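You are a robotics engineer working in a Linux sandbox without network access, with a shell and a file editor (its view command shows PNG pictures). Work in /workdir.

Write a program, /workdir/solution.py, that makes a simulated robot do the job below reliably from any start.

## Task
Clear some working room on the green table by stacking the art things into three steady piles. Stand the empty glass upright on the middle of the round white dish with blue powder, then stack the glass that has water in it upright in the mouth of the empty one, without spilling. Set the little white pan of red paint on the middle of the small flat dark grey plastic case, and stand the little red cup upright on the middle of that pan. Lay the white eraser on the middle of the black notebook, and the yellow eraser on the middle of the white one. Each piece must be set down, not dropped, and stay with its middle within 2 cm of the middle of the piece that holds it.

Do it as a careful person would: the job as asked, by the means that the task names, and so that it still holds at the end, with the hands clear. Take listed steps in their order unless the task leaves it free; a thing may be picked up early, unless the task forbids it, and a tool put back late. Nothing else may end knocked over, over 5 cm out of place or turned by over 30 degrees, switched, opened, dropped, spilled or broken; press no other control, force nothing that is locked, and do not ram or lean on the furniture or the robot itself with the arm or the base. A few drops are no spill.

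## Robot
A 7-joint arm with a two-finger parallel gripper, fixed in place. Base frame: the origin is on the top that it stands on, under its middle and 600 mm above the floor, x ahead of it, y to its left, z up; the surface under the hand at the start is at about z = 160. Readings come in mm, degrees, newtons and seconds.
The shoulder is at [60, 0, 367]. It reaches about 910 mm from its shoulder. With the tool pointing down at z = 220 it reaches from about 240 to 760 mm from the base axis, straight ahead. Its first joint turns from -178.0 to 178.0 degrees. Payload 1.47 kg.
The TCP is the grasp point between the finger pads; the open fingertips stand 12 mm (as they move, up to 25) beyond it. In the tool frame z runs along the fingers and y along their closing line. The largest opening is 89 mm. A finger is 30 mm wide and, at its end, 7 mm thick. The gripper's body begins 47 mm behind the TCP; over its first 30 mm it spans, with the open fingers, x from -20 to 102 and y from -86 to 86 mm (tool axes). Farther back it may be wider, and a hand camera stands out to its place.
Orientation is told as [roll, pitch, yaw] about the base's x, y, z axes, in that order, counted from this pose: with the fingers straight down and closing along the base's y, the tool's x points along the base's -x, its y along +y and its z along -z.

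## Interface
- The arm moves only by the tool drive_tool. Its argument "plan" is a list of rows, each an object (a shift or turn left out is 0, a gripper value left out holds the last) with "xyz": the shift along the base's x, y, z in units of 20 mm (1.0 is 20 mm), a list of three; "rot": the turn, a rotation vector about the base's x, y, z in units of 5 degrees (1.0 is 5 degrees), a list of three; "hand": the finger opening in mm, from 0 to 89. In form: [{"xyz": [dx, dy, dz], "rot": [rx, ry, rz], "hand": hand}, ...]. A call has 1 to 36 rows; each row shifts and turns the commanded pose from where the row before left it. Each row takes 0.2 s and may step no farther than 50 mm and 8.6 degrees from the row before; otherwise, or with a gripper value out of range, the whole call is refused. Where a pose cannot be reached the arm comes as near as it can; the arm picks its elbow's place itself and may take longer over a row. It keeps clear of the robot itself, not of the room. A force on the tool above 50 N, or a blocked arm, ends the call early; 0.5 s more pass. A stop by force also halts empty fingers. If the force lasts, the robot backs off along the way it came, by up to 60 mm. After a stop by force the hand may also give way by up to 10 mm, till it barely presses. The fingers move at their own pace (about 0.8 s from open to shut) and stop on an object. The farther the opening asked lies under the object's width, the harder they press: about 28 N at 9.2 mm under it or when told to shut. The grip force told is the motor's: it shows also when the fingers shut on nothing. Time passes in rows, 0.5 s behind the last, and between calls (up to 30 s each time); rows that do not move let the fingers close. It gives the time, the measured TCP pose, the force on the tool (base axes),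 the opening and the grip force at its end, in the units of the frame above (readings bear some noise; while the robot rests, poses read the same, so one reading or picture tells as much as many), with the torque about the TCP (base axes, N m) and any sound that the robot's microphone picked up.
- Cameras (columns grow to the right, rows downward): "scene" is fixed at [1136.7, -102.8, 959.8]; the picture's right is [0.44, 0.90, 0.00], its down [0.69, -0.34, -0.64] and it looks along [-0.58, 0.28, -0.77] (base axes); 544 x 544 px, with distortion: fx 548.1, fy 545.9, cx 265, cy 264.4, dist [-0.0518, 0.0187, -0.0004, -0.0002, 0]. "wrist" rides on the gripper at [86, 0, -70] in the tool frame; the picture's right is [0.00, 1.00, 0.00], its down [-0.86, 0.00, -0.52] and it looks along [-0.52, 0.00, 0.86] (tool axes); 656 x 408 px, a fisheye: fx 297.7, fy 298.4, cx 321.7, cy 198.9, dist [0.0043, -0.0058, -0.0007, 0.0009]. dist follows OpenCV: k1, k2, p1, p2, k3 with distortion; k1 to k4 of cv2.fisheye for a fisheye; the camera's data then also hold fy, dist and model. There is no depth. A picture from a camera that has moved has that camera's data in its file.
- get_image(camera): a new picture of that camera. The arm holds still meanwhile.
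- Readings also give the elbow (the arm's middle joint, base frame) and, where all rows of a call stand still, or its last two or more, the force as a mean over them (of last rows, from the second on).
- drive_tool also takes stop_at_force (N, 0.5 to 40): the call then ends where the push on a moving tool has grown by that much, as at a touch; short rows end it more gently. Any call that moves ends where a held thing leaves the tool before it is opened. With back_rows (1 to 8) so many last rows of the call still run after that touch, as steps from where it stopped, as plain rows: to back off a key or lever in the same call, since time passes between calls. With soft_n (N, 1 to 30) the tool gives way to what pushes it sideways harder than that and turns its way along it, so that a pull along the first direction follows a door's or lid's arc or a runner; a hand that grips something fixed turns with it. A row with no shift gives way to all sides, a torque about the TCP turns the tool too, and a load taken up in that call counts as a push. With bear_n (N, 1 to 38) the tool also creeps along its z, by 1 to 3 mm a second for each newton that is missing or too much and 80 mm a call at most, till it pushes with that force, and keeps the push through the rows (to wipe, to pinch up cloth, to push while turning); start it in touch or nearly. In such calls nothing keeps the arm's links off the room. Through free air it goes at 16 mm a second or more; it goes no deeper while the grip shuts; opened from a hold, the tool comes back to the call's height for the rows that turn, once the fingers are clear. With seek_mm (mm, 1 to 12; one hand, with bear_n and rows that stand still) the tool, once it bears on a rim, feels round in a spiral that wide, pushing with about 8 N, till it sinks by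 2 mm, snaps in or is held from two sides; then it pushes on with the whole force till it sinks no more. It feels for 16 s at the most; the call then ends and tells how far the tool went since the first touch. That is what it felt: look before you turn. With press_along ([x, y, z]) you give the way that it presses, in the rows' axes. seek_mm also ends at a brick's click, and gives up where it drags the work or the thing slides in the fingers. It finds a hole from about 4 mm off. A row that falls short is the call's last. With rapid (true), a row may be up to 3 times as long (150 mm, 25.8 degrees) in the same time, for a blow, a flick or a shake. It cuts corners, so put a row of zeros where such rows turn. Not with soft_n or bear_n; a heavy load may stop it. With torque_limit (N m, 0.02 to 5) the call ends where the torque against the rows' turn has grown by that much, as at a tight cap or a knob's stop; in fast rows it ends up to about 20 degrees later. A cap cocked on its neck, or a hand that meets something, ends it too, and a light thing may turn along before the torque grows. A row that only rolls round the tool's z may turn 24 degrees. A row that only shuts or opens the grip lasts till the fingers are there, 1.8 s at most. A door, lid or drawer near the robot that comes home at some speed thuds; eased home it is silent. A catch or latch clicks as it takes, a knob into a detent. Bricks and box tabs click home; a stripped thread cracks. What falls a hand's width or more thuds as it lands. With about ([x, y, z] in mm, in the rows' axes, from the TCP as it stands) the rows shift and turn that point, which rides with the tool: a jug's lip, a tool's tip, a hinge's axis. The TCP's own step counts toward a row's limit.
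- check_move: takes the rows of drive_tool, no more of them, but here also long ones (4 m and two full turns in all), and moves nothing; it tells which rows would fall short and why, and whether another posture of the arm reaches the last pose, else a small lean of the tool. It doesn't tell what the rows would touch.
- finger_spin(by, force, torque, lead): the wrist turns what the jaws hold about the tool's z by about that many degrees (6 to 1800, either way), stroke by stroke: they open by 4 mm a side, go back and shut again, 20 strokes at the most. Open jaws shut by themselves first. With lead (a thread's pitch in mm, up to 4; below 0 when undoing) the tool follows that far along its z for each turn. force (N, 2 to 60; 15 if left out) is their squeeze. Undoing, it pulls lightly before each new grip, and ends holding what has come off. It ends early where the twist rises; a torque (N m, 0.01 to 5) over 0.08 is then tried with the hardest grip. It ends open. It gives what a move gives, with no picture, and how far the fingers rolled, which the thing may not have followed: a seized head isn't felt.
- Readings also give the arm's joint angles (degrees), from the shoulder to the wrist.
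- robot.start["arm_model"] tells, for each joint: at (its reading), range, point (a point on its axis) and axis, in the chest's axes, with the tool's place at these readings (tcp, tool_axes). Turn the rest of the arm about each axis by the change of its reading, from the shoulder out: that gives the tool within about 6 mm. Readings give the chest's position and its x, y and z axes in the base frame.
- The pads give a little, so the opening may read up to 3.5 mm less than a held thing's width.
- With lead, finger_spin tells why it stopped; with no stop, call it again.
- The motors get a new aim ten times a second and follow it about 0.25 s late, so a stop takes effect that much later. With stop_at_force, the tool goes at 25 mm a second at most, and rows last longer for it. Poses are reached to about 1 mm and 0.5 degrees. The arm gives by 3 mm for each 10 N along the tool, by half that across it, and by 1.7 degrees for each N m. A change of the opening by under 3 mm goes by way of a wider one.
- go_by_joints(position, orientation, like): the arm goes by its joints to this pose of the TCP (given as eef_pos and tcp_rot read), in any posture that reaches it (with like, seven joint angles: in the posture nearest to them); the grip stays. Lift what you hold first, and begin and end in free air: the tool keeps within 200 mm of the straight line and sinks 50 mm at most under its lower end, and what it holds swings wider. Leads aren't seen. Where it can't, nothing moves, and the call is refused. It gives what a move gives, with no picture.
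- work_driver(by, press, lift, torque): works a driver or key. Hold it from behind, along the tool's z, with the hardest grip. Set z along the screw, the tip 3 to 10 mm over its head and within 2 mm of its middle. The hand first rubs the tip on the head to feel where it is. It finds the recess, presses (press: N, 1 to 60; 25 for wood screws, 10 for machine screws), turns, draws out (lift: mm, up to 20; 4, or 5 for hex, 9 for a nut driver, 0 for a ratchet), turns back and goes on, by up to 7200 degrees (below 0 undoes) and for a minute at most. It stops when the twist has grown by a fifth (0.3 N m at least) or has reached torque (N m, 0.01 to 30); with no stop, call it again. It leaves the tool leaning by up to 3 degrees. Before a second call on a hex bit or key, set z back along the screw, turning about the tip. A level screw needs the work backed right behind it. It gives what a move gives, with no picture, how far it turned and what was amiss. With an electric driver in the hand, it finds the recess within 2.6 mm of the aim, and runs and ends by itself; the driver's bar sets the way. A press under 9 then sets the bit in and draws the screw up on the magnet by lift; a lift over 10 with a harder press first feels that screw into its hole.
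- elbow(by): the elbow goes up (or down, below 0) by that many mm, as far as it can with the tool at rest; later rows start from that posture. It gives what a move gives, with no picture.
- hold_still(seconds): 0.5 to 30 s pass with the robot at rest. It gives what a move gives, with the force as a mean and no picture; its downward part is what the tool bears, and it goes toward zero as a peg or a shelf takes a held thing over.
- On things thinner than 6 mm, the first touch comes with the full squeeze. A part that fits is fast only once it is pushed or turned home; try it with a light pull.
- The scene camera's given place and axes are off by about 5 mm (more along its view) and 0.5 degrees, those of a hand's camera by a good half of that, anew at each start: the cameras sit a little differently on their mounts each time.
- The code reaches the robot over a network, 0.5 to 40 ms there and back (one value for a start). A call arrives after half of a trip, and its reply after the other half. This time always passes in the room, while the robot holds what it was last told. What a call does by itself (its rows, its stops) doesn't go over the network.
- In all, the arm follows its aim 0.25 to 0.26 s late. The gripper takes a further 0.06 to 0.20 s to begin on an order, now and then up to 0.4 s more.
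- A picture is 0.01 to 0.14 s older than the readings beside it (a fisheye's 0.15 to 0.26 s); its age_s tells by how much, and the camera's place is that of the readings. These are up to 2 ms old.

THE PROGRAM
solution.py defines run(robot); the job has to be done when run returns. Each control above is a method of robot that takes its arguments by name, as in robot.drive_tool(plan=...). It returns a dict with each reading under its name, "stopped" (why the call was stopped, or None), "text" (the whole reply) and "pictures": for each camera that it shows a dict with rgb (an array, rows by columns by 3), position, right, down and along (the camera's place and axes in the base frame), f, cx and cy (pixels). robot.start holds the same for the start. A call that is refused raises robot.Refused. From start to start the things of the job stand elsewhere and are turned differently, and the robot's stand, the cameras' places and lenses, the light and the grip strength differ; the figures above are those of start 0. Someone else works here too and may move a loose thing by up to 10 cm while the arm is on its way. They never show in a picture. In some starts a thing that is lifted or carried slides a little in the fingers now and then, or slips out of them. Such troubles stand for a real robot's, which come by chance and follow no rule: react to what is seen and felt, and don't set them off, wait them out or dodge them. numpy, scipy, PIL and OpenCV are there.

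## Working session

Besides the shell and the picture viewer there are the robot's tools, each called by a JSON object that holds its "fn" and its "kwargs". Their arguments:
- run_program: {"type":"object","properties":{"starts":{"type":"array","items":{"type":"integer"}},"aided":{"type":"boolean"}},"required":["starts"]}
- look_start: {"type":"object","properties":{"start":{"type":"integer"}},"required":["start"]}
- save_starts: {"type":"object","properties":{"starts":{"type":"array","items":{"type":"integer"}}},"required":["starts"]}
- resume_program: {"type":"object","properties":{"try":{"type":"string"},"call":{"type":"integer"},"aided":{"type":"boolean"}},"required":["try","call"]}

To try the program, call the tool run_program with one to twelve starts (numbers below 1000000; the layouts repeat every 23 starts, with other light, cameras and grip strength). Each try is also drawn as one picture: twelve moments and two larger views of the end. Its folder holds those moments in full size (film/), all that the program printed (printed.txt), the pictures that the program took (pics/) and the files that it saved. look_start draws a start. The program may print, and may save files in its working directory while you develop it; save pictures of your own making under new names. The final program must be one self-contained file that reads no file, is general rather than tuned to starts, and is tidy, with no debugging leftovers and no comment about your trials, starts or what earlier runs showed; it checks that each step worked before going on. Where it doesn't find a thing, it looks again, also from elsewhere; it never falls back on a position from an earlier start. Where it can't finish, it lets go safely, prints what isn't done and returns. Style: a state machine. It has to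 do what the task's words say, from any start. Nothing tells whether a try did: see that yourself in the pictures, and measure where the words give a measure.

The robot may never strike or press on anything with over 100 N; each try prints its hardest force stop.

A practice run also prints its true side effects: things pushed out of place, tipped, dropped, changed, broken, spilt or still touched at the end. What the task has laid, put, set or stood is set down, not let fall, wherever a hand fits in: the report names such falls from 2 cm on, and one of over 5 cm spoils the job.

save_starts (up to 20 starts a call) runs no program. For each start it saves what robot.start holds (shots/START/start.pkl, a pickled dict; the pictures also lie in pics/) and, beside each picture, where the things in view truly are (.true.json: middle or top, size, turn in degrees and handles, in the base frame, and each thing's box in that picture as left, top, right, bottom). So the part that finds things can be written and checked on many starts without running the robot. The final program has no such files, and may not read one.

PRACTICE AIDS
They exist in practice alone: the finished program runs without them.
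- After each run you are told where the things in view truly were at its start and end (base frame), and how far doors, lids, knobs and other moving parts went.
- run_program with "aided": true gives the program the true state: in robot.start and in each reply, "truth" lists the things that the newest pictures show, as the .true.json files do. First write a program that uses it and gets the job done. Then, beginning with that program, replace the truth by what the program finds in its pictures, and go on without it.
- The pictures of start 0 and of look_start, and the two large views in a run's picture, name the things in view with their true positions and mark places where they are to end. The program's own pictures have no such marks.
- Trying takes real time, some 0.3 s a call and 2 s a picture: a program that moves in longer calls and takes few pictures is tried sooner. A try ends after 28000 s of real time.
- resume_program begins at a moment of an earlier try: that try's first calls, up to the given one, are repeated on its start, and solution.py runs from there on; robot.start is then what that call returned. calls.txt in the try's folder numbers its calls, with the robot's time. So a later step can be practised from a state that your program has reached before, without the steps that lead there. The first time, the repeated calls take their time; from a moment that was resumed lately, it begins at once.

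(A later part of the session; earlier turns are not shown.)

```bash
cd /workdir && cat p_world.py p_plan.py
```

```text
@dataclass(eq=False)
class Thing:
    name: str
    kind: Kind
    holder: "Thing" = None
    xy: np.ndarray = None
    yaw: float = 0.0
    foot: float = 0.0

    @property
    def top(self):
        return self.foot + self.kind.size[2]

    @property
    def seat(self):
        """The height at which the next piece of a pile stands on it."""
        return self.top - (NEST_DEPTH if self.kind is GLASS else 0)

    def gap(self, xy):
        return outline_gap(xy - self.xy, self.yaw, self.kind.size, self.kind.shape)


class Footprint:
    """Cells of the table that something stands on, up to the height top."""

    def __init__(self, points, taken, top):
        self.corner, self.step, self.top = points[0, 0, :2], points[1, 0, 0] - points[0, 0, 0], top
        self.gaps = np.full(taken.shape, 1000.0)
        if taken.any():
            self.gaps = (ndimage.distance_transform_edt(~taken) - ndimage.distance_transform_edt(taken)) * self.step

    def gap(self, xy):
        cells = np.moveaxis((xy - self.corner) / self.step, -1, 0)
        return ndimage.map_coordinates(self.gaps, cells, order=0, cval=1000.0)


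def opened(mask, cells):
    return ndimage.binary_opening(mask, np.ones((cells, cells)))


class Table:
    """The table top with its fixtures and the things of the job."""

    def __init__(self, things):
        self.things = things
        self.z = NOMINAL_TABLE
        self.middle = 0.0
        self.fixtures = []
        self.clutter = None

    @property
    def centre(self):
        return SHOULDER[:2] + 620 * unit(self.middle)

    def find_middle(self, views):
        """The bearing that halves the green surface within reach."""
        points = plane_points(SHOULDER, 900, 8, self.z)
        reach = np.linalg.norm(points[..., :2] - SHOULDER[:2], axis=-1)
        green = opened(agreement(views, looks_green, points)[0] > 0.5, 3) & (reach > 300) & (reach < 900)
        if green.any():
            self.middle = np.median(bearing(points[green]))

    def find_height(self, views):
        """Checks the height where the lines of sight to the blue powder cross."""
        normals, targets = [], []
        for view in views:
            for dish in search([view], DISH, self.z, self.centre, 450):
                ray = np.r_[dish.xy, self.z + DISH.level] - view.origin
                normals.append(np.eye(3) - np.outer(ray, ray) / (ray @ ray))
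                targets.append(normals[-1] @ view.origin)
        if len(normals) >= 3:
            crossing = np.linalg.solve(sum(normals), sum(targets))
            scatter = max(np.linalg.norm(n @ crossing - t) for n, t in zip(normals, targets))
            if scatter < 4 and abs(crossing[2] - DISH.level - self.z) > 8:
                self.z = crossing[2] - DISH.level

    def locate(self, views):
        """Searches the whole table for the things whose place is not known; tells whether all are now."""
        for thing in self.things:
            if thing.xy is None:
                found = [one for one in search(views, thing.kind, self.z, self.centre, 520, 3)
                         if distance(one.xy, SHOULDER) < 930 and not self.is_twin(thing, one.xy)]
                if found:
                    thing.xy, thing.yaw, thing.foot = found[0].xy, found[0].yaw, self.height_under(thing, found[0].xy)
        return len(self.known()) == len(self.things)

    def is_twin(self, thing, xy):
        """Whether a place is that of another thing of the same look, beside which this one stands."""
        return any(other is not thing and other.kind is thing.kind and other.gap(xy) < 0
                   and not (other is thing.holder and thing.foot > other.foot + 40) for other in self.known())

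    def sight(self, thing, view, least=0.0):
        """Finds a thing near its last place in a close view; tells whether it is there to be seen.

        A sighting nearer than least to the last place leaves that place as it is.
        """
        found = [one for one in search([view], thing.kind, thing.foot, thing.xy, 135, 2)
                 if not self.is_twin(thing, one.xy) and (thing.kind is not GLASS or one.score > 0.28)]
        if not found:
            return False
        best = max(found, key=lambda one: one.score + 0.2 * (distance(one.xy, thing.xy) < 15))
        moved = distance(best.xy, thing.xy)
        if moved < least:
            return True
        foot = self.height_under(thing, best.xy) if moved > 12 else thing.foot
        seen = np.r_[best.xy, thing.foot + thing.kind.level]
        rim = measure_rim(view, seen) if thing.kind is GLASS else None
        if rim is not None:
            seen = rim
            if abs(rim[2] - GLASS.level - foot) > 10:
                foot = rim[2] - GLASS.level
        thing.xy, thing.yaw, thing.foot = view.on_level(seen, foot + thing.kind.level), best.yaw, foot
        return True

    def map_fixtures(self, views):
        """Carves out what else stands on the table, layer by layer."""
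        def plane(height):
            return plane_points(self.centre, 520, 2, self.z + height)

        green = opened(agreement(views, looks_green, plane(0))[0] > 0.5, 9)
        if not green.any():
            raise Setback("the green table is not to be seen")
        hull = cv2.convexHull(np.argwhere(green)[:, ::-1].astype(np.int32))
        allowed = cv2.fillConvexPoly(np.zeros(green.shape, np.uint8), hull, 1) > 0
        low = allowed.copy()
        for thing in self.known():
            low &= thing.gap(plane(0)[..., :2]) > (6 if thing.kind is not GLASS else -20)
            allowed &= thing.gap(plane(0)[..., :2]) > (45 if thing.kind is NOTEBOOK else 0)
        self.clutter = Footprint(plane(8), low & (agreement(views, looks_cluttered, plane(8))[0] > 0.5), self.z + 11)
        self.fixtures = []
        for height, top in ((28, 40), (60, 80), (100, 115)):
            solid = ndimage.binary_closing(agreement(views, looks_solid, plane(height))[0] > 0.7, np.ones((2, 2)))
            solid = opened(ndimage.binary_fill_holes(solid), 5 if height < 50 else 9)
            self.fixtures.append(Footprint(plane(height), solid & allowed, self.z + top))
            allowed = allowed & ndimage.binary_dilation(solid, iterations=3)

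    def clutter_near(self, thing, view):
        """The low clutter round a thing, as sharp as a close view shows it."""
        points = plane_points(thing.xy, 70, 0.5, self.z + 9)
        cluttered, seen = agreement([view], looks_cluttered, points)
        mapped = self.clutter.gap(points[..., :2])
        taken = np.where(seen > 0.5, (cluttered > 0.5) & (mapped < 6), mapped < 0) & (thing.gap(points[..., :2]) > 4)
        return Footprint(points, opened(taken, 5), self.clutter.top)

    def known(self):
        return [thing for thing in self.things if thing.xy is not None]

    def obstacles(self, *without):
        return self.fixtures + [thing for thing in self.known() if thing not in without]

    def height_under(self, thing, xy):
        """The height of what a thing would stand on at a place."""
        below = [other for other in self.known() if other is thing.holder or (thing.holder and not other.holder)]
        return max([self.z] + [other.seat for other in below if other.gap(xy) < 0])


@dataclass(eq=False)
class Grip:
    """How the hand takes a piece: the piece's middle lies ahead of the TCP, its foot lower by drop.

    The slant is how far a held glass's base stands off from under its rim.
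    """
    piece: Thing
    pose: np.ndarray
    width: float
    opening: float
    ahead: float
    drop: float
    turn: float
    slant: tuple = (0.0, 0.0)

    def over(self, xy, foot, heading):
        """The pose that holds the piece with its middle and foot there."""
        return make_pose(xy - self.ahead * unit(heading), foot + self.drop, heading, self.pose[4])

    def load_points(self, poses):
        """Points on the held piece at many poses."""
        length, width, height = self.piece.kind.size
        points = box_points(np.array([(-length / 2, length / 2), (-width / 2, width / 2), (0, height)]), 14)
        if self.piece.kind.shape != "box":
            points[:, :2] /= np.maximum(np.hypot(points[:, 0] / length, points[:, 1] / width) * 2, 1)[:, None]
        yaw = poses[:, 3:4] + self.turn
        flat = points[:, :1] * unit(yaw) + points[:, 1:2] * unit(yaw + 90) + self.ahead * unit(poses[:, 3:4])
        return poses[:, None, :3] + np.dstack([flat, np.broadcast_to(points[:, 2] - self.drop, flat.shape[:2])])


def gaps(points, obstacles):
    """The least distance of each pose's points from the obstacles, which all stand like columns."""
    least = np.full(points.shape[:2], 100.0)
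    for obstacle in obstacles:
        aside, above = obstacle.gap(points[..., :2]), points[..., 2] - obstacle.top
        least = np.minimum(least, np.where((aside > 0) & (above > 0), np.hypot(aside, above), np.maximum(aside, above)))
    return least


def on_tool(poses, boxes, step):
    points = np.concatenate([box_points(box, step) for box in boxes])
    return poses[:, None, :3] + points @ tool_axes(poses).transpose(0, 2, 1)


def arm_gaps(poses, opening, obstacles):
    """The least distance of the hand behind the fingertips and of the wrist from the obstacles."""
    arm, along = Posture(poses), tool_axes(poses)[:, :, 2]
    balls = [arm.flange + along * by for by in (-40, 0, 40, 85)] + [arm.wrist + arm.hinge * by for by in (-40, 0, 40)]
    balls += [arm.wrist - arm.forearm * by for by in (50, 100, 150, 200)]
    hand = on_tool(poses, np.delete(hand_boxes(opening), [0, 3], 0), 16)
    return np.minimum(gaps(hand, obstacles).min(1), gaps(np.stack(balls, 1), obstacles).min(1) - 45)


def room(poses, opening, grip, obstacles):
    """The least distance of the arm, the fingers and their load from the obstacles."""
    points = on_tool(poses, hand_boxes(opening)[[0, 3]], 16)
    if grip:
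        points = np.concatenate([points, grip.load_points(poses)], 1)
    return np.minimum(arm_gaps(poses, opening, obstacles), gaps(points, obstacles).min(1))


def stance_costs(poses, opening, obstacles, now):
    """How awkward each pose is; infinite where it, or the way up from it, is out of reach."""
    low, high = Posture(poses), Posture(raised(poses, HOVER))
    tips = gaps(on_tool(poses, hand_boxes(opening)[[0, 3]], 4), obstacles)
    tight = np.maximum(20 - arm_gaps(poses, opening, obstacles), 0)
    costs = 3 * np.maximum(4 - tips.min(1), 0) + 150 * np.maximum(1 - tips, 0).mean(1) + 0.15 * tight ** 2
    costs += 4 * np.maximum(low.shakiness, high.shakiness) ** 2
    if now is not None:
        costs += 3 * ramp(np.abs(poses[:, 3:] - now[3:]).sum(1), 3, 9)
    return np.where(low.feasible & high.feasible, costs + 0.02 * np.abs(poses[:, 3] - bearing(poses)), np.inf)


def plan_placing(grip, xy, foot, yaw, obstacles, now):
    """The best pose to set the held piece down there, along the given yaw if it can; and its cost."""
    if grip.piece.kind is GLASS:
        turns = np.arange(-20.0, 21, 5)
        headings, costs = bearing(xy) + turns, 0.3 * np.abs(turns)
    else:
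        turns = np.arange(0.0, 360, 15)
        headings, costs = yaw - grip.turn + turns, 0.25 * np.abs(wrap(turns, 180))
    poses = np.array([grip.over(xy, foot, heading) for heading in headings])
    costs = costs + stance_costs(poses, release_opening(grip), obstacles, now)
    return poses[costs.argmin()], costs.min()


def release_opening(grip):
    return min(grip.width + 14, WIDE_OPEN)


def glass_grips(glass):
    """Groups of grips just under the rim, leaning so that the camera looks down into the glass."""
    drop = GLASS.size[2] - 13
    for lean in (50, 45, 55, 40, 35):
        for ahead in (0, 4, 8, 12):
            turns = np.arange(-20.0, 21, 5)
            grips = [Grip(glass, make_pose(glass.xy - ahead * unit(heading), glass.foot + drop, heading, lean),
                          GLASS.size[0], WIDE_OPEN, ahead, drop, 0) for heading in bearing(glass.xy) + turns]
            yield grips, 0.3 * np.abs(turns) + 0.6 * abs(lean - 50) + ahead


def small_grips(piece):
    """Groups of grips across and along a small piece; leaning, shifted or askew where room is short."""
    length, width, height = piece.kind.size
    for skew, (turn, span, side), lean, (spare, asides) in product(
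            (0, 15, -15), ((0, width, length), (90, length, width)), (0, 15, -15, 30, -30),
            ((16, (0,)), (9, (0, -3.5, 3.5)))):
        shifts = [ahead for ahead in (0, -4, 4, -8, 8) if abs(ahead) <= side / 5 * (piece.kind.shape == "box")]
        options = list(product((piece.yaw - turn - skew, piece.yaw - turn - skew + 180), shifts, asides))
        slant = np.radians(abs(lean))
        drop = max(height - 13, 3) + tip_depth(span) * np.cos(slant) + 15 * np.sin(slant)
        opening = span + spare + (0.26 * min(side, 30) if skew else 0)
        grips = [Grip(piece, make_pose(piece.xy - ahead * unit(heading) + aside * unit(heading + 90),
                                       piece.foot + drop, heading, lean), span, opening, ahead, drop, turn)
                 for heading, ahead, aside in options]
        costs = np.array([0.6 * abs(ahead) + 1.5 * abs(aside) for _, ahead, aside in options])
        yield grips, costs + 0.3 * abs(lean) + 4 * (lean < 0) + 0.4 * (16 - spare) + 6 * (turn > 0) + abs(skew)


def plan_grip(piece, obstacles, now, refused=()):
    """The best grip that also lets the piece be set on its holder; None if there is none."""
    best, least, placing, holder = None, np.inf, {}, piece.holder
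    for grips, costs in glass_grips(piece) if piece.kind is GLASS else small_grips(piece):
        first = grips[0]
        if costs.min() >= least:
            continue
        key = (first.pose[4], first.turn, first.ahead)
        if key not in placing:
            placing[key] = plan_placing(first, holder.xy, holder.seat, holder.yaw, obstacles, None)[1]
        poses = np.array([grip.pose for grip in grips])
        costs = costs + placing[key] + stance_costs(poses, first.opening, obstacles, now)
        for grip in refused:
            alike = np.abs(wrap(poses[:, 3] - grip.pose[3], 180)) < 20
            costs += alike * (10 + 60 * ramp(np.linalg.norm(poses[:, :2] - grip.pose[:2], axis=1), 5, 2))
        if costs.min() < least:
            best, least = grips[costs.argmin()], costs.min()
    return best


def lifted(pose, z, out=0):
    """The pose raised to a height and moved out from the shoulder, or as far in as the arm's reach asks."""
    shifts = np.outer(out - np.arange(0, 150, 10), np.r_[unit(bearing(pose)), 0, 0, 0])
    trials = raised(pose, max(z - pose[2], 0)) + shifts
    return trials[Posture(trials).in_reach.argmax()]


def span_of(change):
    return np.linalg.norm(change * [1, 1, 1, 2, 2], axis=-1)


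def routes(start, goal):
    """Ways from one pose to another over several heights and detours, each as its corners."""
    halfway, low = (start + goal) / 2, min(start[2], goal[2])
    leaning, upright = sorted((start, goal), key=lambda pose: -abs(pose[4]))
    turned = np.array([bearing(halfway) + leaning[3] - bearing(leaning), upright[4]])
    aside = unit(np.degrees(np.arctan2(*(goal - start)[1::-1])) + 90)
    places = [halfway[:2] + by * aside for by in (0, 70, -70, 140, -140)]
    places += [SHOULDER[:2] + reach * unit(bearing(halfway)) for reach in (520, 720)]
    for rise in (0, 30, 60, 100, 140, 190):
        up, over = lifted(start, low + rise), lifted(goal, low + rise)
        yield np.array([start, up, over, goal]), 0.2 * rise
        for xy, angles in product(places, (halfway[3:], turned)):
            yield np.array([start, up, np.r_[xy, max(halfway[2], low + rise), angles], over, goal]), 0.2 * rise + 5
    for rise, first, last in product((30, 100, 140, 190), (0, 70, -70, -140), (0, 70, -70, -140)):
        corners = [start, lifted(start, low + rise, first), lifted(goal, low + rise, last), goal]
        yield np.array(corners), 0.2 * rise + 10


def plan_route(start, goal, opening, grip, obstacles):
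    """Poses to pass on the lowest roomy way from one free pose to another; None if there is none."""
    ends = np.array([start, goal])
    free_at_ends = room(ends, opening, grip, obstacles)
    best, least = None, np.inf
    for corners, cost in routes(start, goal):
        legs = span_of(np.diff(corners, axis=0))
        cost += 0.1 * legs.sum()
        if cost >= least:
            continue
        poses = np.concatenate([np.linspace(a, b, int(leg / 15) + 2) for a, b, leg in zip(corners, corners[1:], legs)])
        away, arm = span_of(poses[:, None] - ends), Posture(poses)
        cost += 2 * (arm.shakiness[away.min(1) > 12] ** 2).sum()
        if cost >= least or not arm.feasible[away.min(1) > 12].all():
            continue
        free = room(poses, opening, grip, obstacles)
        needed = np.minimum(6, np.where(away < 100, free_at_ends - 3, 6).min(1))
        wanted = np.minimum(25, (free_at_ends + 0.3 * away).min(1))
        cost += 0.5 * (np.maximum(wanted - free, 0) ** 2).sum()
        if cost < least and (free >= needed).all():
            best, least = corners[1:][legs > 0.2], cost
    return best
```

```bash
cd /workdir && cat p_job.py; cat p_dev.py; cat tr.sh
```

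```text
class State(Enum):
    SURVEY = auto()
    TELL_GLASSES = auto()
    NEXT_STEP = auto()
    APPROACH = auto()
    TAKE = auto()
    CARRY = auto()
    SET_DOWN = auto()
    NEST = auto()
    RELEASE = auto()
    CHECK = auto()
    RECOVER = auto()
    PUT_BACK = auto()
    INSPECT = auto()
    PARK = auto()
    GIVE_UP = auto()
    DONE = auto()


class Job:
    """The state machine: each state is the method of its name and returns the next state."""

    TRIES = 7
    LIMIT = 16.0
    TOUCH = 3.0
    SQUEEZE = 8.5
    # Places to survey from: distance from the shoulder, bearing from the table's middle, lean.
    NEAR_VIEWS = ((420, 22, 22), (420, 0, 22), (420, -22, 22))
    FAR_VIEWS = ((690, -20, 31), (690, 0, 31), (690, 20, 31))
    MORE_VIEWS = ((740, 10, 40), (740, -12, 40), (560, -10, 28), (560, 12, 28), (540, 36, 28), (350, 8, 22))
    # Shifts of the hand for further looks at one thing: ahead, aside, up.
    OTHER_LOOKS = ((0, 0, 0), (-45, 0, 45), (-70, 70, 100), (-70, -70, 100), (60, 0, 100))
    HIGH_LOOKS = ((0, 0, 110), (-30, 0, 130), (0, 0, 80))
    # Shifts from which a small piece, or a glass, in the fingers does not hide its holder.
    LOOKS_PAST = [[(-back, 0, 0), (-back, 0, 40), (0, back, 0), (0, -back, 0), (-back, 0, 90)] for back in (55, 90)]
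    # Where one attempt after another aims, round the measured middle of the empty glass's mouth.
    NEST_AIMS = ((0, 0), (0, 0), (2, 0), (-2, 0), (0, 2), (0, -2))

    def __init__(self, robot):
        self.robot = robot
        self.arm = Arm(robot)
        dish, case, notebook = Thing("dish", DISH), Thing("grey case", CASE), Thing("notebook", NOTEBOOK)
        self.empty = Thing("empty glass", GLASS, dish)
        self.full = Thing("glass of water", GLASS, self.empty)
        pan, white = Thing("paint pan", PAN, case), Thing("white eraser", WHITE_ERASER, notebook)
        self.pieces = [self.empty, self.full, pan, Thing("red cup", CUP, pan),
                       white, Thing("yellow eraser", YELLOW_ERASER, white)]
        self.table = Table([dish, case, notebook] + self.pieces)
        self.mount_error = None
        self.glasses_told = False
        self.placed, self.homes, self.uninspected = set(), {}, self.pieces[1::2]
        self.setbacks = dict.fromkeys([None] + self.pieces, 0)
        self.setback = None
        self.piece = self.plan = self.grip = self.target = self.held_opening = None
        self.refused = []
        self.nest_aims = cycle(self.NEST_AIMS)

    def run(self):
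        state = State.SURVEY
        while state is not State.DONE:
            try:
                state = getattr(self, state.name.lower())()
            except (Setback, self.robot.Refused) as setback:
                print(f"{state.name}: {setback}")
                self.setback = setback
                self.setbacks[self.piece] += 1
                stuck = state is State.PARK or self.setbacks[self.piece] > self.TRIES + 3
                state = State.DONE if state is State.GIVE_UP else State.GIVE_UP if stuck else State.RECOVER
        for piece in self.pieces:
            if piece not in self.placed:
                print(f"Not done: the {piece.name} is not on the {piece.holder.name}.")
        if len(self.placed) == len(self.pieces):
            print("All three piles stand.")

    # States

    def survey(self):
        """Looks over the table from above, for all things whose place is not known."""
        if self.arm.aim is None:
            self.table.find_middle([View(picture) for picture in self.robot.start["pictures"].values()])
            self.arm.unfold(self.lookout(420, 0, 22))
        self.arm.set_opening(WIDE_OPEN)
        pictures = [self.picture_from(*place) for place in self.NEAR_VIEWS + self.FAR_VIEWS]
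        first = self.mount_error is None
        if first:
            self.mount_error = find_mount_error(pictures)
        views = [View(picture, WIDE_OPEN, self.mount_error) for picture in pictures]
        if first:
            self.table.find_height(views)
        if not self.table.locate(views):
            more = [View(self.picture_from(*place), WIDE_OPEN, self.mount_error) for place in self.MORE_VIEWS]
            views += more
            if not self.table.locate(more):
                self.table.locate(views)
        self.table.map_fixtures(views)
        return State.NEXT_STEP

    def next_step(self):
        for piece in self.pieces:
            if piece not in self.placed and piece.xy is not None and self.can_place(piece):
                if piece is not self.piece:
                    self.piece, self.refused = piece, []
                return State.TELL_GLASSES if piece.kind is GLASS and not self.glasses_told else State.APPROACH
        self.piece = None
        return State.INSPECT if self.uninspected else State.PARK

    def tell_glasses(self):
        """Looks down into the glasses to see which of them holds the water."""
        tints = {self.full: WATER_TINT}
        for glass in (self.full, self.empty):
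            if glass.xy is not None:
                view = self.hover_over(glass)
                tints[glass] = wateriness(view, glass.xy, glass.foot)
        if tints[self.empty] > tints[self.full]:
            self.empty.xy, self.full.xy = self.full.xy, self.empty.xy
        self.glasses_told = True
        return State.NEXT_STEP

    def approach(self):
        self.hover_over(self.piece)
        return State.TAKE

    def take(self):
        """Lowers the open fingers round the piece, shuts them and lifts it."""
        grip, piece = self.plan, self.piece
        self.travel(raised(grip.pose, HOVER))
        if abs(grip.opening - self.arm.opening) > 1:
            self.arm.set_opening(grip.opening)
        level_with_top = raised(grip.pose, piece.kind.size[2] - grip.drop + 32)
        if self.move(level_with_top, 20, self.TOUCH) or self.move(grip.pose, 8, self.TOUCH):
            short = self.arm.position[2] - grip.pose[2]
            if short > 2.5:
                self.refused.append(grip)
                raise Setback(f"the fingers met something {short:.0f} mm short of the {piece.name}")
            grip.drop += short + 1
            self.move(raised(self.arm.aim, 1), 10)
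        self.arm.set_opening(grip.width - self.SQUEEZE)
        if not grip.width - 5 < self.arm.opening < grip.width + 7:
            self.refused.append(grip)
            self.arm.set_opening(grip.opening)
            raise Setback(f"the fingers did not close on the {piece.name}")
        self.grip, self.held_opening = grip, self.arm.opening
        self.homes.setdefault(piece, (piece.xy, piece.foot, piece.yaw))
        self.move(raised(self.arm.aim, 30), 40)
        return State.CARRY

    def carry(self):
        """Brings the piece over its holder, until the holder is seen where it was expected."""
        piece, holder = self.piece, self.piece.holder
        for _ in range(5):
            self.aim_at(holder.xy, holder.seat, holder.yaw)
            before = holder.xy
            looks = self.HIGH_LOOKS if holder.kind is NOTEBOOK else self.LOOKS_PAST[piece.kind is GLASS]
            view = self.find(holder, raised(self.target, 45), looks)
            if holder.holder and distance(holder.xy, holder.holder.xy) > self.tolerance(holder) + 3:
                self.placed.discard(holder)
                raise Setback(f"the {holder.name} has left the middle of the {holder.holder.name}")
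            if piece.kind is GLASS:
                self.measure_held_glass(view)
            if distance(before, holder.xy) < (2.5 if holder.kind is GLASS else max(5, holder.kind.size[1] / 16)):
                if holder.kind is GLASS:
                    # This slanting look only confirms the finer one from straight above.
                    holder.xy = before
                self.aim_at(holder.xy, holder.seat, holder.yaw)
                return State.NEST if holder.kind is GLASS else State.SET_DOWN
        raise Setback(f"the {holder.name} is seen at ever new places")

    def set_down(self):
        self.travel(raised(self.target, 30))
        if not -4.5 < self.lower_until_touch(self.target, 8) < 14:
            raise Setback(f"the {self.piece.name} did not meet the {self.piece.holder.name} at the right height")
        return State.RELEASE

    def nest(self):
        """Centres the held glass's base over the other's mouth by eye and lets it slide in."""
        mouth, offsets = self.piece.holder, []
        middle = mouth.xy + next(self.nest_aims)
        self.travel(raised(self.target, NEST_DEPTH + 20))
        for _ in range(3):
            # Each move ends a little differently, so the base's offset from the aim is a mean over looks.
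            offsets.append(self.measure_held_glass(self.look()) - self.arm.aim[:3])
            self.target = np.r_[np.r_[middle, mouth.seat] - np.mean(offsets, 0), self.arm.aim[3:]]
            self.move(raised(self.target, NEST_DEPTH + 5), 25)
        miss = self.lower_until_touch(self.target, 8)
        if 4.5 < miss < 12:
            self.arm.ease_down()
            mouth.xy = middle + self.arm.position[:2] - self.target[:2]
            miss = self.arm.position[2] - self.target[2]
        if abs(miss) > 4.5:
            raise Setback("the glass of water did not settle in the empty glass")
        return State.RELEASE

    def release(self):
        self.let_go(self.piece.holder.seat)
        return State.CHECK

    def check(self):
        """Looks whether the piece stands on the middle of its holder, and the holder is still under it."""
        piece, holder = self.piece, self.piece.holder
        view = self.find(piece, self.arm.aim, self.HIGH_LOOKS if holder.kind is NOTEBOOK else ())
        # A smaller holder is hidden under the piece; the height of the touch has shown that it is there.
        if holder.kind in (DISH, NOTEBOOK):
            self.table.sight(holder, view, least=12)
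        off = distance(piece.xy, holder.xy)
        if off > self.tolerance(piece) or abs(piece.foot - holder.seat) > 7:
            raise Setback(f"the {piece.name} is {off:.0f} mm off the middle of the {holder.name}")
        self.placed.add(piece)
        print(f"The {piece.name} is on the {holder.name}, {off:.0f} mm from its middle.")
        return State.NEXT_STEP

    def recover(self):
        """Gets clear of whatever happened, and chooses how to go on."""
        lost = getattr(self.setback, "lost", None)
        if self.arm.aim is not None and self.arm.aim[2] < self.clear_height():
            self.move(raised(self.arm.aim, min(self.clear_height() - self.arm.aim[2], HOVER)), 40)
        if self.grip:
            return State.CARRY if self.can_place(self.piece) and not lost else State.PUT_BACK
        if lost:
            lost.xy, self.setback = None, None
            self.placed.discard(lost)
        return State.SURVEY if lost or not self.table.fixtures else State.NEXT_STEP

    def put_back(self):
        """Sets the held piece down where it was first taken."""
        xy, foot, yaw = self.homes[self.piece]
        self.aim_at(xy, foot, yaw)
        self.travel(raised(self.target, 40))
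        self.lower_until_touch(self.target, 20)
        self.let_go(foot)
        return State.RECOVER

    def inspect(self):
        """Looks at a pile once more; a top piece that has moved is checked from near."""
        piece = self.uninspected.pop()
        if piece not in self.placed:
            return State.NEXT_STEP
        reach = np.clip(distance(piece.xy, SHOULDER) - 40, 380, 740)
        picture = self.picture_from(reach, bearing(piece.xy) - self.table.middle, 30)
        if search([View(picture, self.arm.opening, self.mount_error)], piece.kind, piece.foot, piece.xy, 10):
            return State.NEXT_STEP
        self.placed.discard(piece)
        self.piece = piece
        self.hover_over(piece)
        return State.CHECK

    def park(self):
        self.travel(self.lookout(420, 0, 22))
        return State.DONE

    def give_up(self):
        """Lowers whatever is still held until it rests on something, and lets go."""
        if self.grip:
            self.lower_until_touch(raised(self.arm.aim, self.table.z - self.piece.foot), 10)
            self.let_go(self.piece.foot)
        return State.DONE

    # Judging

    def tolerance(self, piece):
        """How far off its holder's middle a piece may stay: little at first, more once the tries run out."""
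        if self.setbacks[piece] >= self.TRIES - 1:
            return self.LIMIT
        return 6 if piece.holder.kind is GLASS else min(0.3 * piece.holder.kind.size[1], 12)

    def can_place(self, piece):
        holder = piece.holder
        ready = holder.xy is not None and (holder in self.placed or not holder.holder)
        return ready and self.setbacks[piece] < self.TRIES

    # Looking

    def lookout(self, reach, turn, lean):
        heading = self.table.middle + turn
        return make_pose(SHOULDER[:2] + reach * unit(heading), self.table.z + 310, heading, lean)

    def picture(self):
        return self.robot.get_image(camera="wrist")["pictures"]["wrist"]

    def picture_from(self, reach, turn, lean):
        self.travel(self.lookout(reach, turn, lean))
        return self.picture()

    def look(self):
        view = View(self.picture(), self.arm.opening, self.mount_error)
        if self.grip and self.piece.kind is not GLASS:
            view.hide(self.grip.load_points(self.arm.pose[None])[0])
        return view

    def find(self, thing, pose, better=()):
        """Looks for a thing from a pose, or a better one, then from round about; gives the view that shows it."""
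        first = [shift for shift in better if self.roomy(shifted(pose, *shift))][:1]
        for shift in first + list(self.OTHER_LOOKS):
            place = shifted(pose, *shift)
            if any(shift) and not self.roomy(place):
                continue
            self.travel(place)
            view = self.look()
            if self.table.sight(thing, view):
                return view
        raise Setback(f"the {thing.name} is not to be seen", thing)

    def hover_over(self, piece):
        """Follows a piece until it is seen lying still under the fingers; keeps the grip as the plan."""
        self.choose_grip(piece, self.table.clutter)
        for _ in range(6):
            before = piece.xy
            view = self.find(piece, raised(self.plan.pose, HOVER))
            self.choose_grip(piece, self.table.clutter_near(piece, view))
            if distance(before, piece.xy) < 6:
                return view
        raise Setback(f"the {piece.name} is seen at ever new places")

    def measure_held_glass(self, view):
        """Where the held glass's base is, from its rim and its water; notes how it sits in the fingers."""
        glass, grip, pose = self.piece, self.grip, self.arm.pose
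        rim = measure_rim(view, np.r_[glass.xy - grip.slant, glass.top])
        if rim is None:
            return np.r_[glass.xy, glass.foot]
        base = rim - UP * GLASS.size[2]
        # Straight over the pile, the powder's blue would be taken for the water's.
        if glass is self.full and distance(glass.xy, self.empty.xy) > GLASS.size[0]:
            water = fit_circle(view, base + UP * WATER_DEPTH, WATER_RADIUS, water_edge, 4)
            if water and abs(water[1] - WATER_RADIUS) < 0.6:
                grip.slant = (water[0] - rim)[:2] * GLASS.size[2] / (GLASS.size[2] - WATER_DEPTH)
        base[:2] += grip.slant
        grip.ahead, grip.drop = (base - pose[:3])[:2] @ unit(pose[3]), pose[2] - base[2]
        return base

    # Moving

    def clear_height(self):
        """A height of the TCP at which the fingers and their load are over what they worked on."""
        if self.grip:
            return max(self.grip.pose[2], self.piece.holder.top + self.grip.drop) + 25
        return self.plan.pose[2] + HOVER if self.plan else 0

    def roomy(self, pose):
        arm, obstacles = Posture(pose[None]), self.table.obstacles(self.piece if self.grip else None)
        free = room(pose[None], self.arm.opening, self.grip, obstacles)
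        return bool(arm.feasible & (arm.shakiness == 0) & (free > 10))

    def choose_grip(self, piece, clutter):
        self.plan = plan_grip(piece, self.table.obstacles(piece) + [clutter], self.arm.aim, self.refused)
        if self.plan is None:
            raise Setback(f"the {piece.name} is out of reach")
        if self.plan.opening < self.arm.opening - 5:
            self.arm.set_opening(self.plan.opening)

    def aim_at(self, xy, foot, yaw):
        self.target, cost = plan_placing(self.grip, xy, foot, yaw, self.table.obstacles(self.piece), self.arm.aim)
        if np.isinf(cost):
            raise Setback(f"the {self.piece.holder.name} is out of reach", self.piece.holder)

    def travel(self, goal):
        obstacles = self.table.obstacles(self.piece if self.grip else None)
        route = plan_route(self.arm.aim, goal, self.arm.opening, self.grip, obstacles)
        if route is None:
            raise Setback("there is no way for the arm")
        for pose in route:
            self.move(pose, 150 if not self.grip else 70 if self.piece.kind is GLASS else 100)

    def move(self, goal, speed, touch=None):
        """One straight move that watches the held piece; tells whether it ended at a touch."""
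        stopped = self.arm.move(goal, speed, touch)
        if self.grip:
            piece, pose = self.piece, self.arm.pose
            piece.xy = pose[:2] + self.grip.ahead * unit(pose[3])
            piece.foot, piece.yaw = pose[2] - self.grip.drop, pose[3] + self.grip.turn
            if self.arm.opening < self.held_opening - 4:
                self.grip, self.refused = None, []
                piece.foot = self.table.height_under(piece, piece.xy)
                raise Setback(f"the {piece.name} slipped out of the fingers")
        if stopped and touch is None:
            raise Setback(f"the move was cut short: {stopped}")
        return bool(stopped)

    def lower_until_touch(self, pose, beyond):
        """Sinks gently to a pose or a little beyond; tells how far over the pose the hand came to rest."""
        self.move(raised(pose, -beyond), 7, self.TOUCH)
        return self.arm.position[2] - pose[2]

    def let_go(self, foot):
        self.arm.set_opening(release_opening(self.grip))
        self.grip, self.piece.foot = None, foot
        self.move(raised(self.arm.aim, HOVER), 50)


def run(robot):
    Job(robot).run()


# ---- development tracing (not part of the final program)
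def run(robot):
    import pickle, time, traceback
    T=open('trace.txt','w'); log=[]; truth={}
    def P(*a): print(*a,file=T,flush=True)
    def r(x,n=1): return np.round(np.array(x,float),n).tolist()
    TN={'dish':'chalk powder dish','grey case':'chalk case','notebook':'notebook','empty glass':'spare glass','glass of water':'water glass','paint pan':'watercolour pan','red cup':'mixing cup','white eraser':'sleeved eraser','yellow eraser':'soft art eraser'}
    def note(o):
        for t in o.get('truth') or []:
            if t['name'] in TN.values():
                old=truth.get(t['name'])
                if old and (distance(old['centre'],t['centre'])>4 or abs(old.get('tilt',0)-t.get('tilt',0))>3) and not (job.piece and TN[job.piece.name]==t['name'] and job.grip): P('  TRUTH',t['name'],old['centre'],'->',t['centre'],'tilt',t.get('tilt'))
                truth[t['name']]=t
    class R:
        Refused=robot.Refused; start=robot.start
        def __getattr__(s,n):
            def f(**k):
                o=getattr(robot,n)(**k); note(o); s.calls=s.__dict__.get('calls',0)+1
                if n=='get_image':
                    log.append((job.state,o['pictures']['wrist'],dict(job.arm.reading,truth=None,pictures=None),o.get('truth'),job.piece and job.piece.name,job.grip and (job.grip.ahead,job.grip.drop,job.grip.turn)))
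                    P(f'  #{s.calls} picture',len(log)-1)
                else: P(f'  #{s.calls}',n[:5],o['time'],r(o['eef_pos']),'F',r(o['force']),'op',o['opening'],'j',r(o['joint angles'],0),k.get('stop_at_force') or '',(o['stopped'] or '')[:150],o.get('sound') or o.get('sounds') or '')
                if 'heard' in o.get('text','') or 'ound' in o.get('text',''): P('  TEXT',o['text'][-200:])
                return o
            return f
    job=Job(R()); job.state=None; note(robot.start)
    def wrap_state(name):
        f=getattr(job,name)
        def g():
            job.state=name; P(name.upper(),job.piece and job.piece.name or '')
            if name=='take': p=job.plan; P('  plan',r(p.pose),'w',p.width,'open',r(p.opening),'ahead',p.ahead,'turn',p.turn,'room',r(arm_gaps(p.pose[None],p.opening,job.table.obstacles(job.piece))))
            try: out=f()
            except Exception as e: P('  SETBACK',e); raise
            if name=='survey': P('  mount',r(job.mount_error),'mid',r(job.table.middle),job.table.z,[(t.name,t.xy is not None and err(t)) for t in job.table.things])
            return out
        setattr(job,name,g)
    def err(t): return r(t.xy-truth[TN[t.name]]['centre'][:2]) if TN[t.name] in truth else r(t.xy)
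    for s in State:
        if s is not State.DONE: wrap_state(s.name.lower())
    G=globals(); search0=G['search']; last=[]
    def search1(*a):
        o=search0(*a); last[:]=o; return o
    G['search']=search1
    sight0=job.table.sight
    def sight(t,v,**k):
        ok=sight0(t,v,**k); P('  sight',t.name,ok,r(t.xy),r(t.foot),'err',err(t),'scores',r([o.score for o in last],2)); return ok
    job.table.sight=sight
    m0=job.measure_held_glass
    def m(v):
        rim=measure_rim(v,np.r_[job.piece.xy,job.piece.top]); b=m0(v); P('  base',r(b,2),'to holder',r(b[:2]-job.piece.holder.xy,2),'tilt',rim is not None and r(b[:2]-rim[:2],2),'ahead',r(job.grip.ahead),'drop',r(job.grip.drop)); return b
    job.measure_held_glass=m
    l0=job.lower_until_touch
    def l(*a):
        o=l0(*a); P('  miss',o is not None and r(o)); return o
    job.lower_until_touch=l
    w0=G['wateriness']
    def w(*a):
        o=w0(*a); P('  tint',r(o,3)); return o
    G['wateriness']=w
    t0=time.time()
    import builtins
    G['print']=lambda *a,**k: builtins.print(*a,**k) if k or not str(a[0]).startswith('The ') else None
    try: job.run()
    except Exception: print(traceback.format_exc()[-900:])
    finally:
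        G['search'],G['wateriness']=search0,w0
        pickle.dump(log,open('log.pkl','wb')); print('pics',len(log),'real',round(time.time()-t0),'cpu',round(time.process_time()))
#!/bin/sh
# condensed trace
cut -c1-${2:-150} runs/$1/trace.txt | grep -v 'picture' | awk '!/^  #/ || /force|stop|left/' | grep -v -E '^(NEXT_STEP|RELEASE|SET_DOWN)' | sed -e 's/stopped in row.*/STOP/' -e 's/ j \[[^]]*\]//'
```

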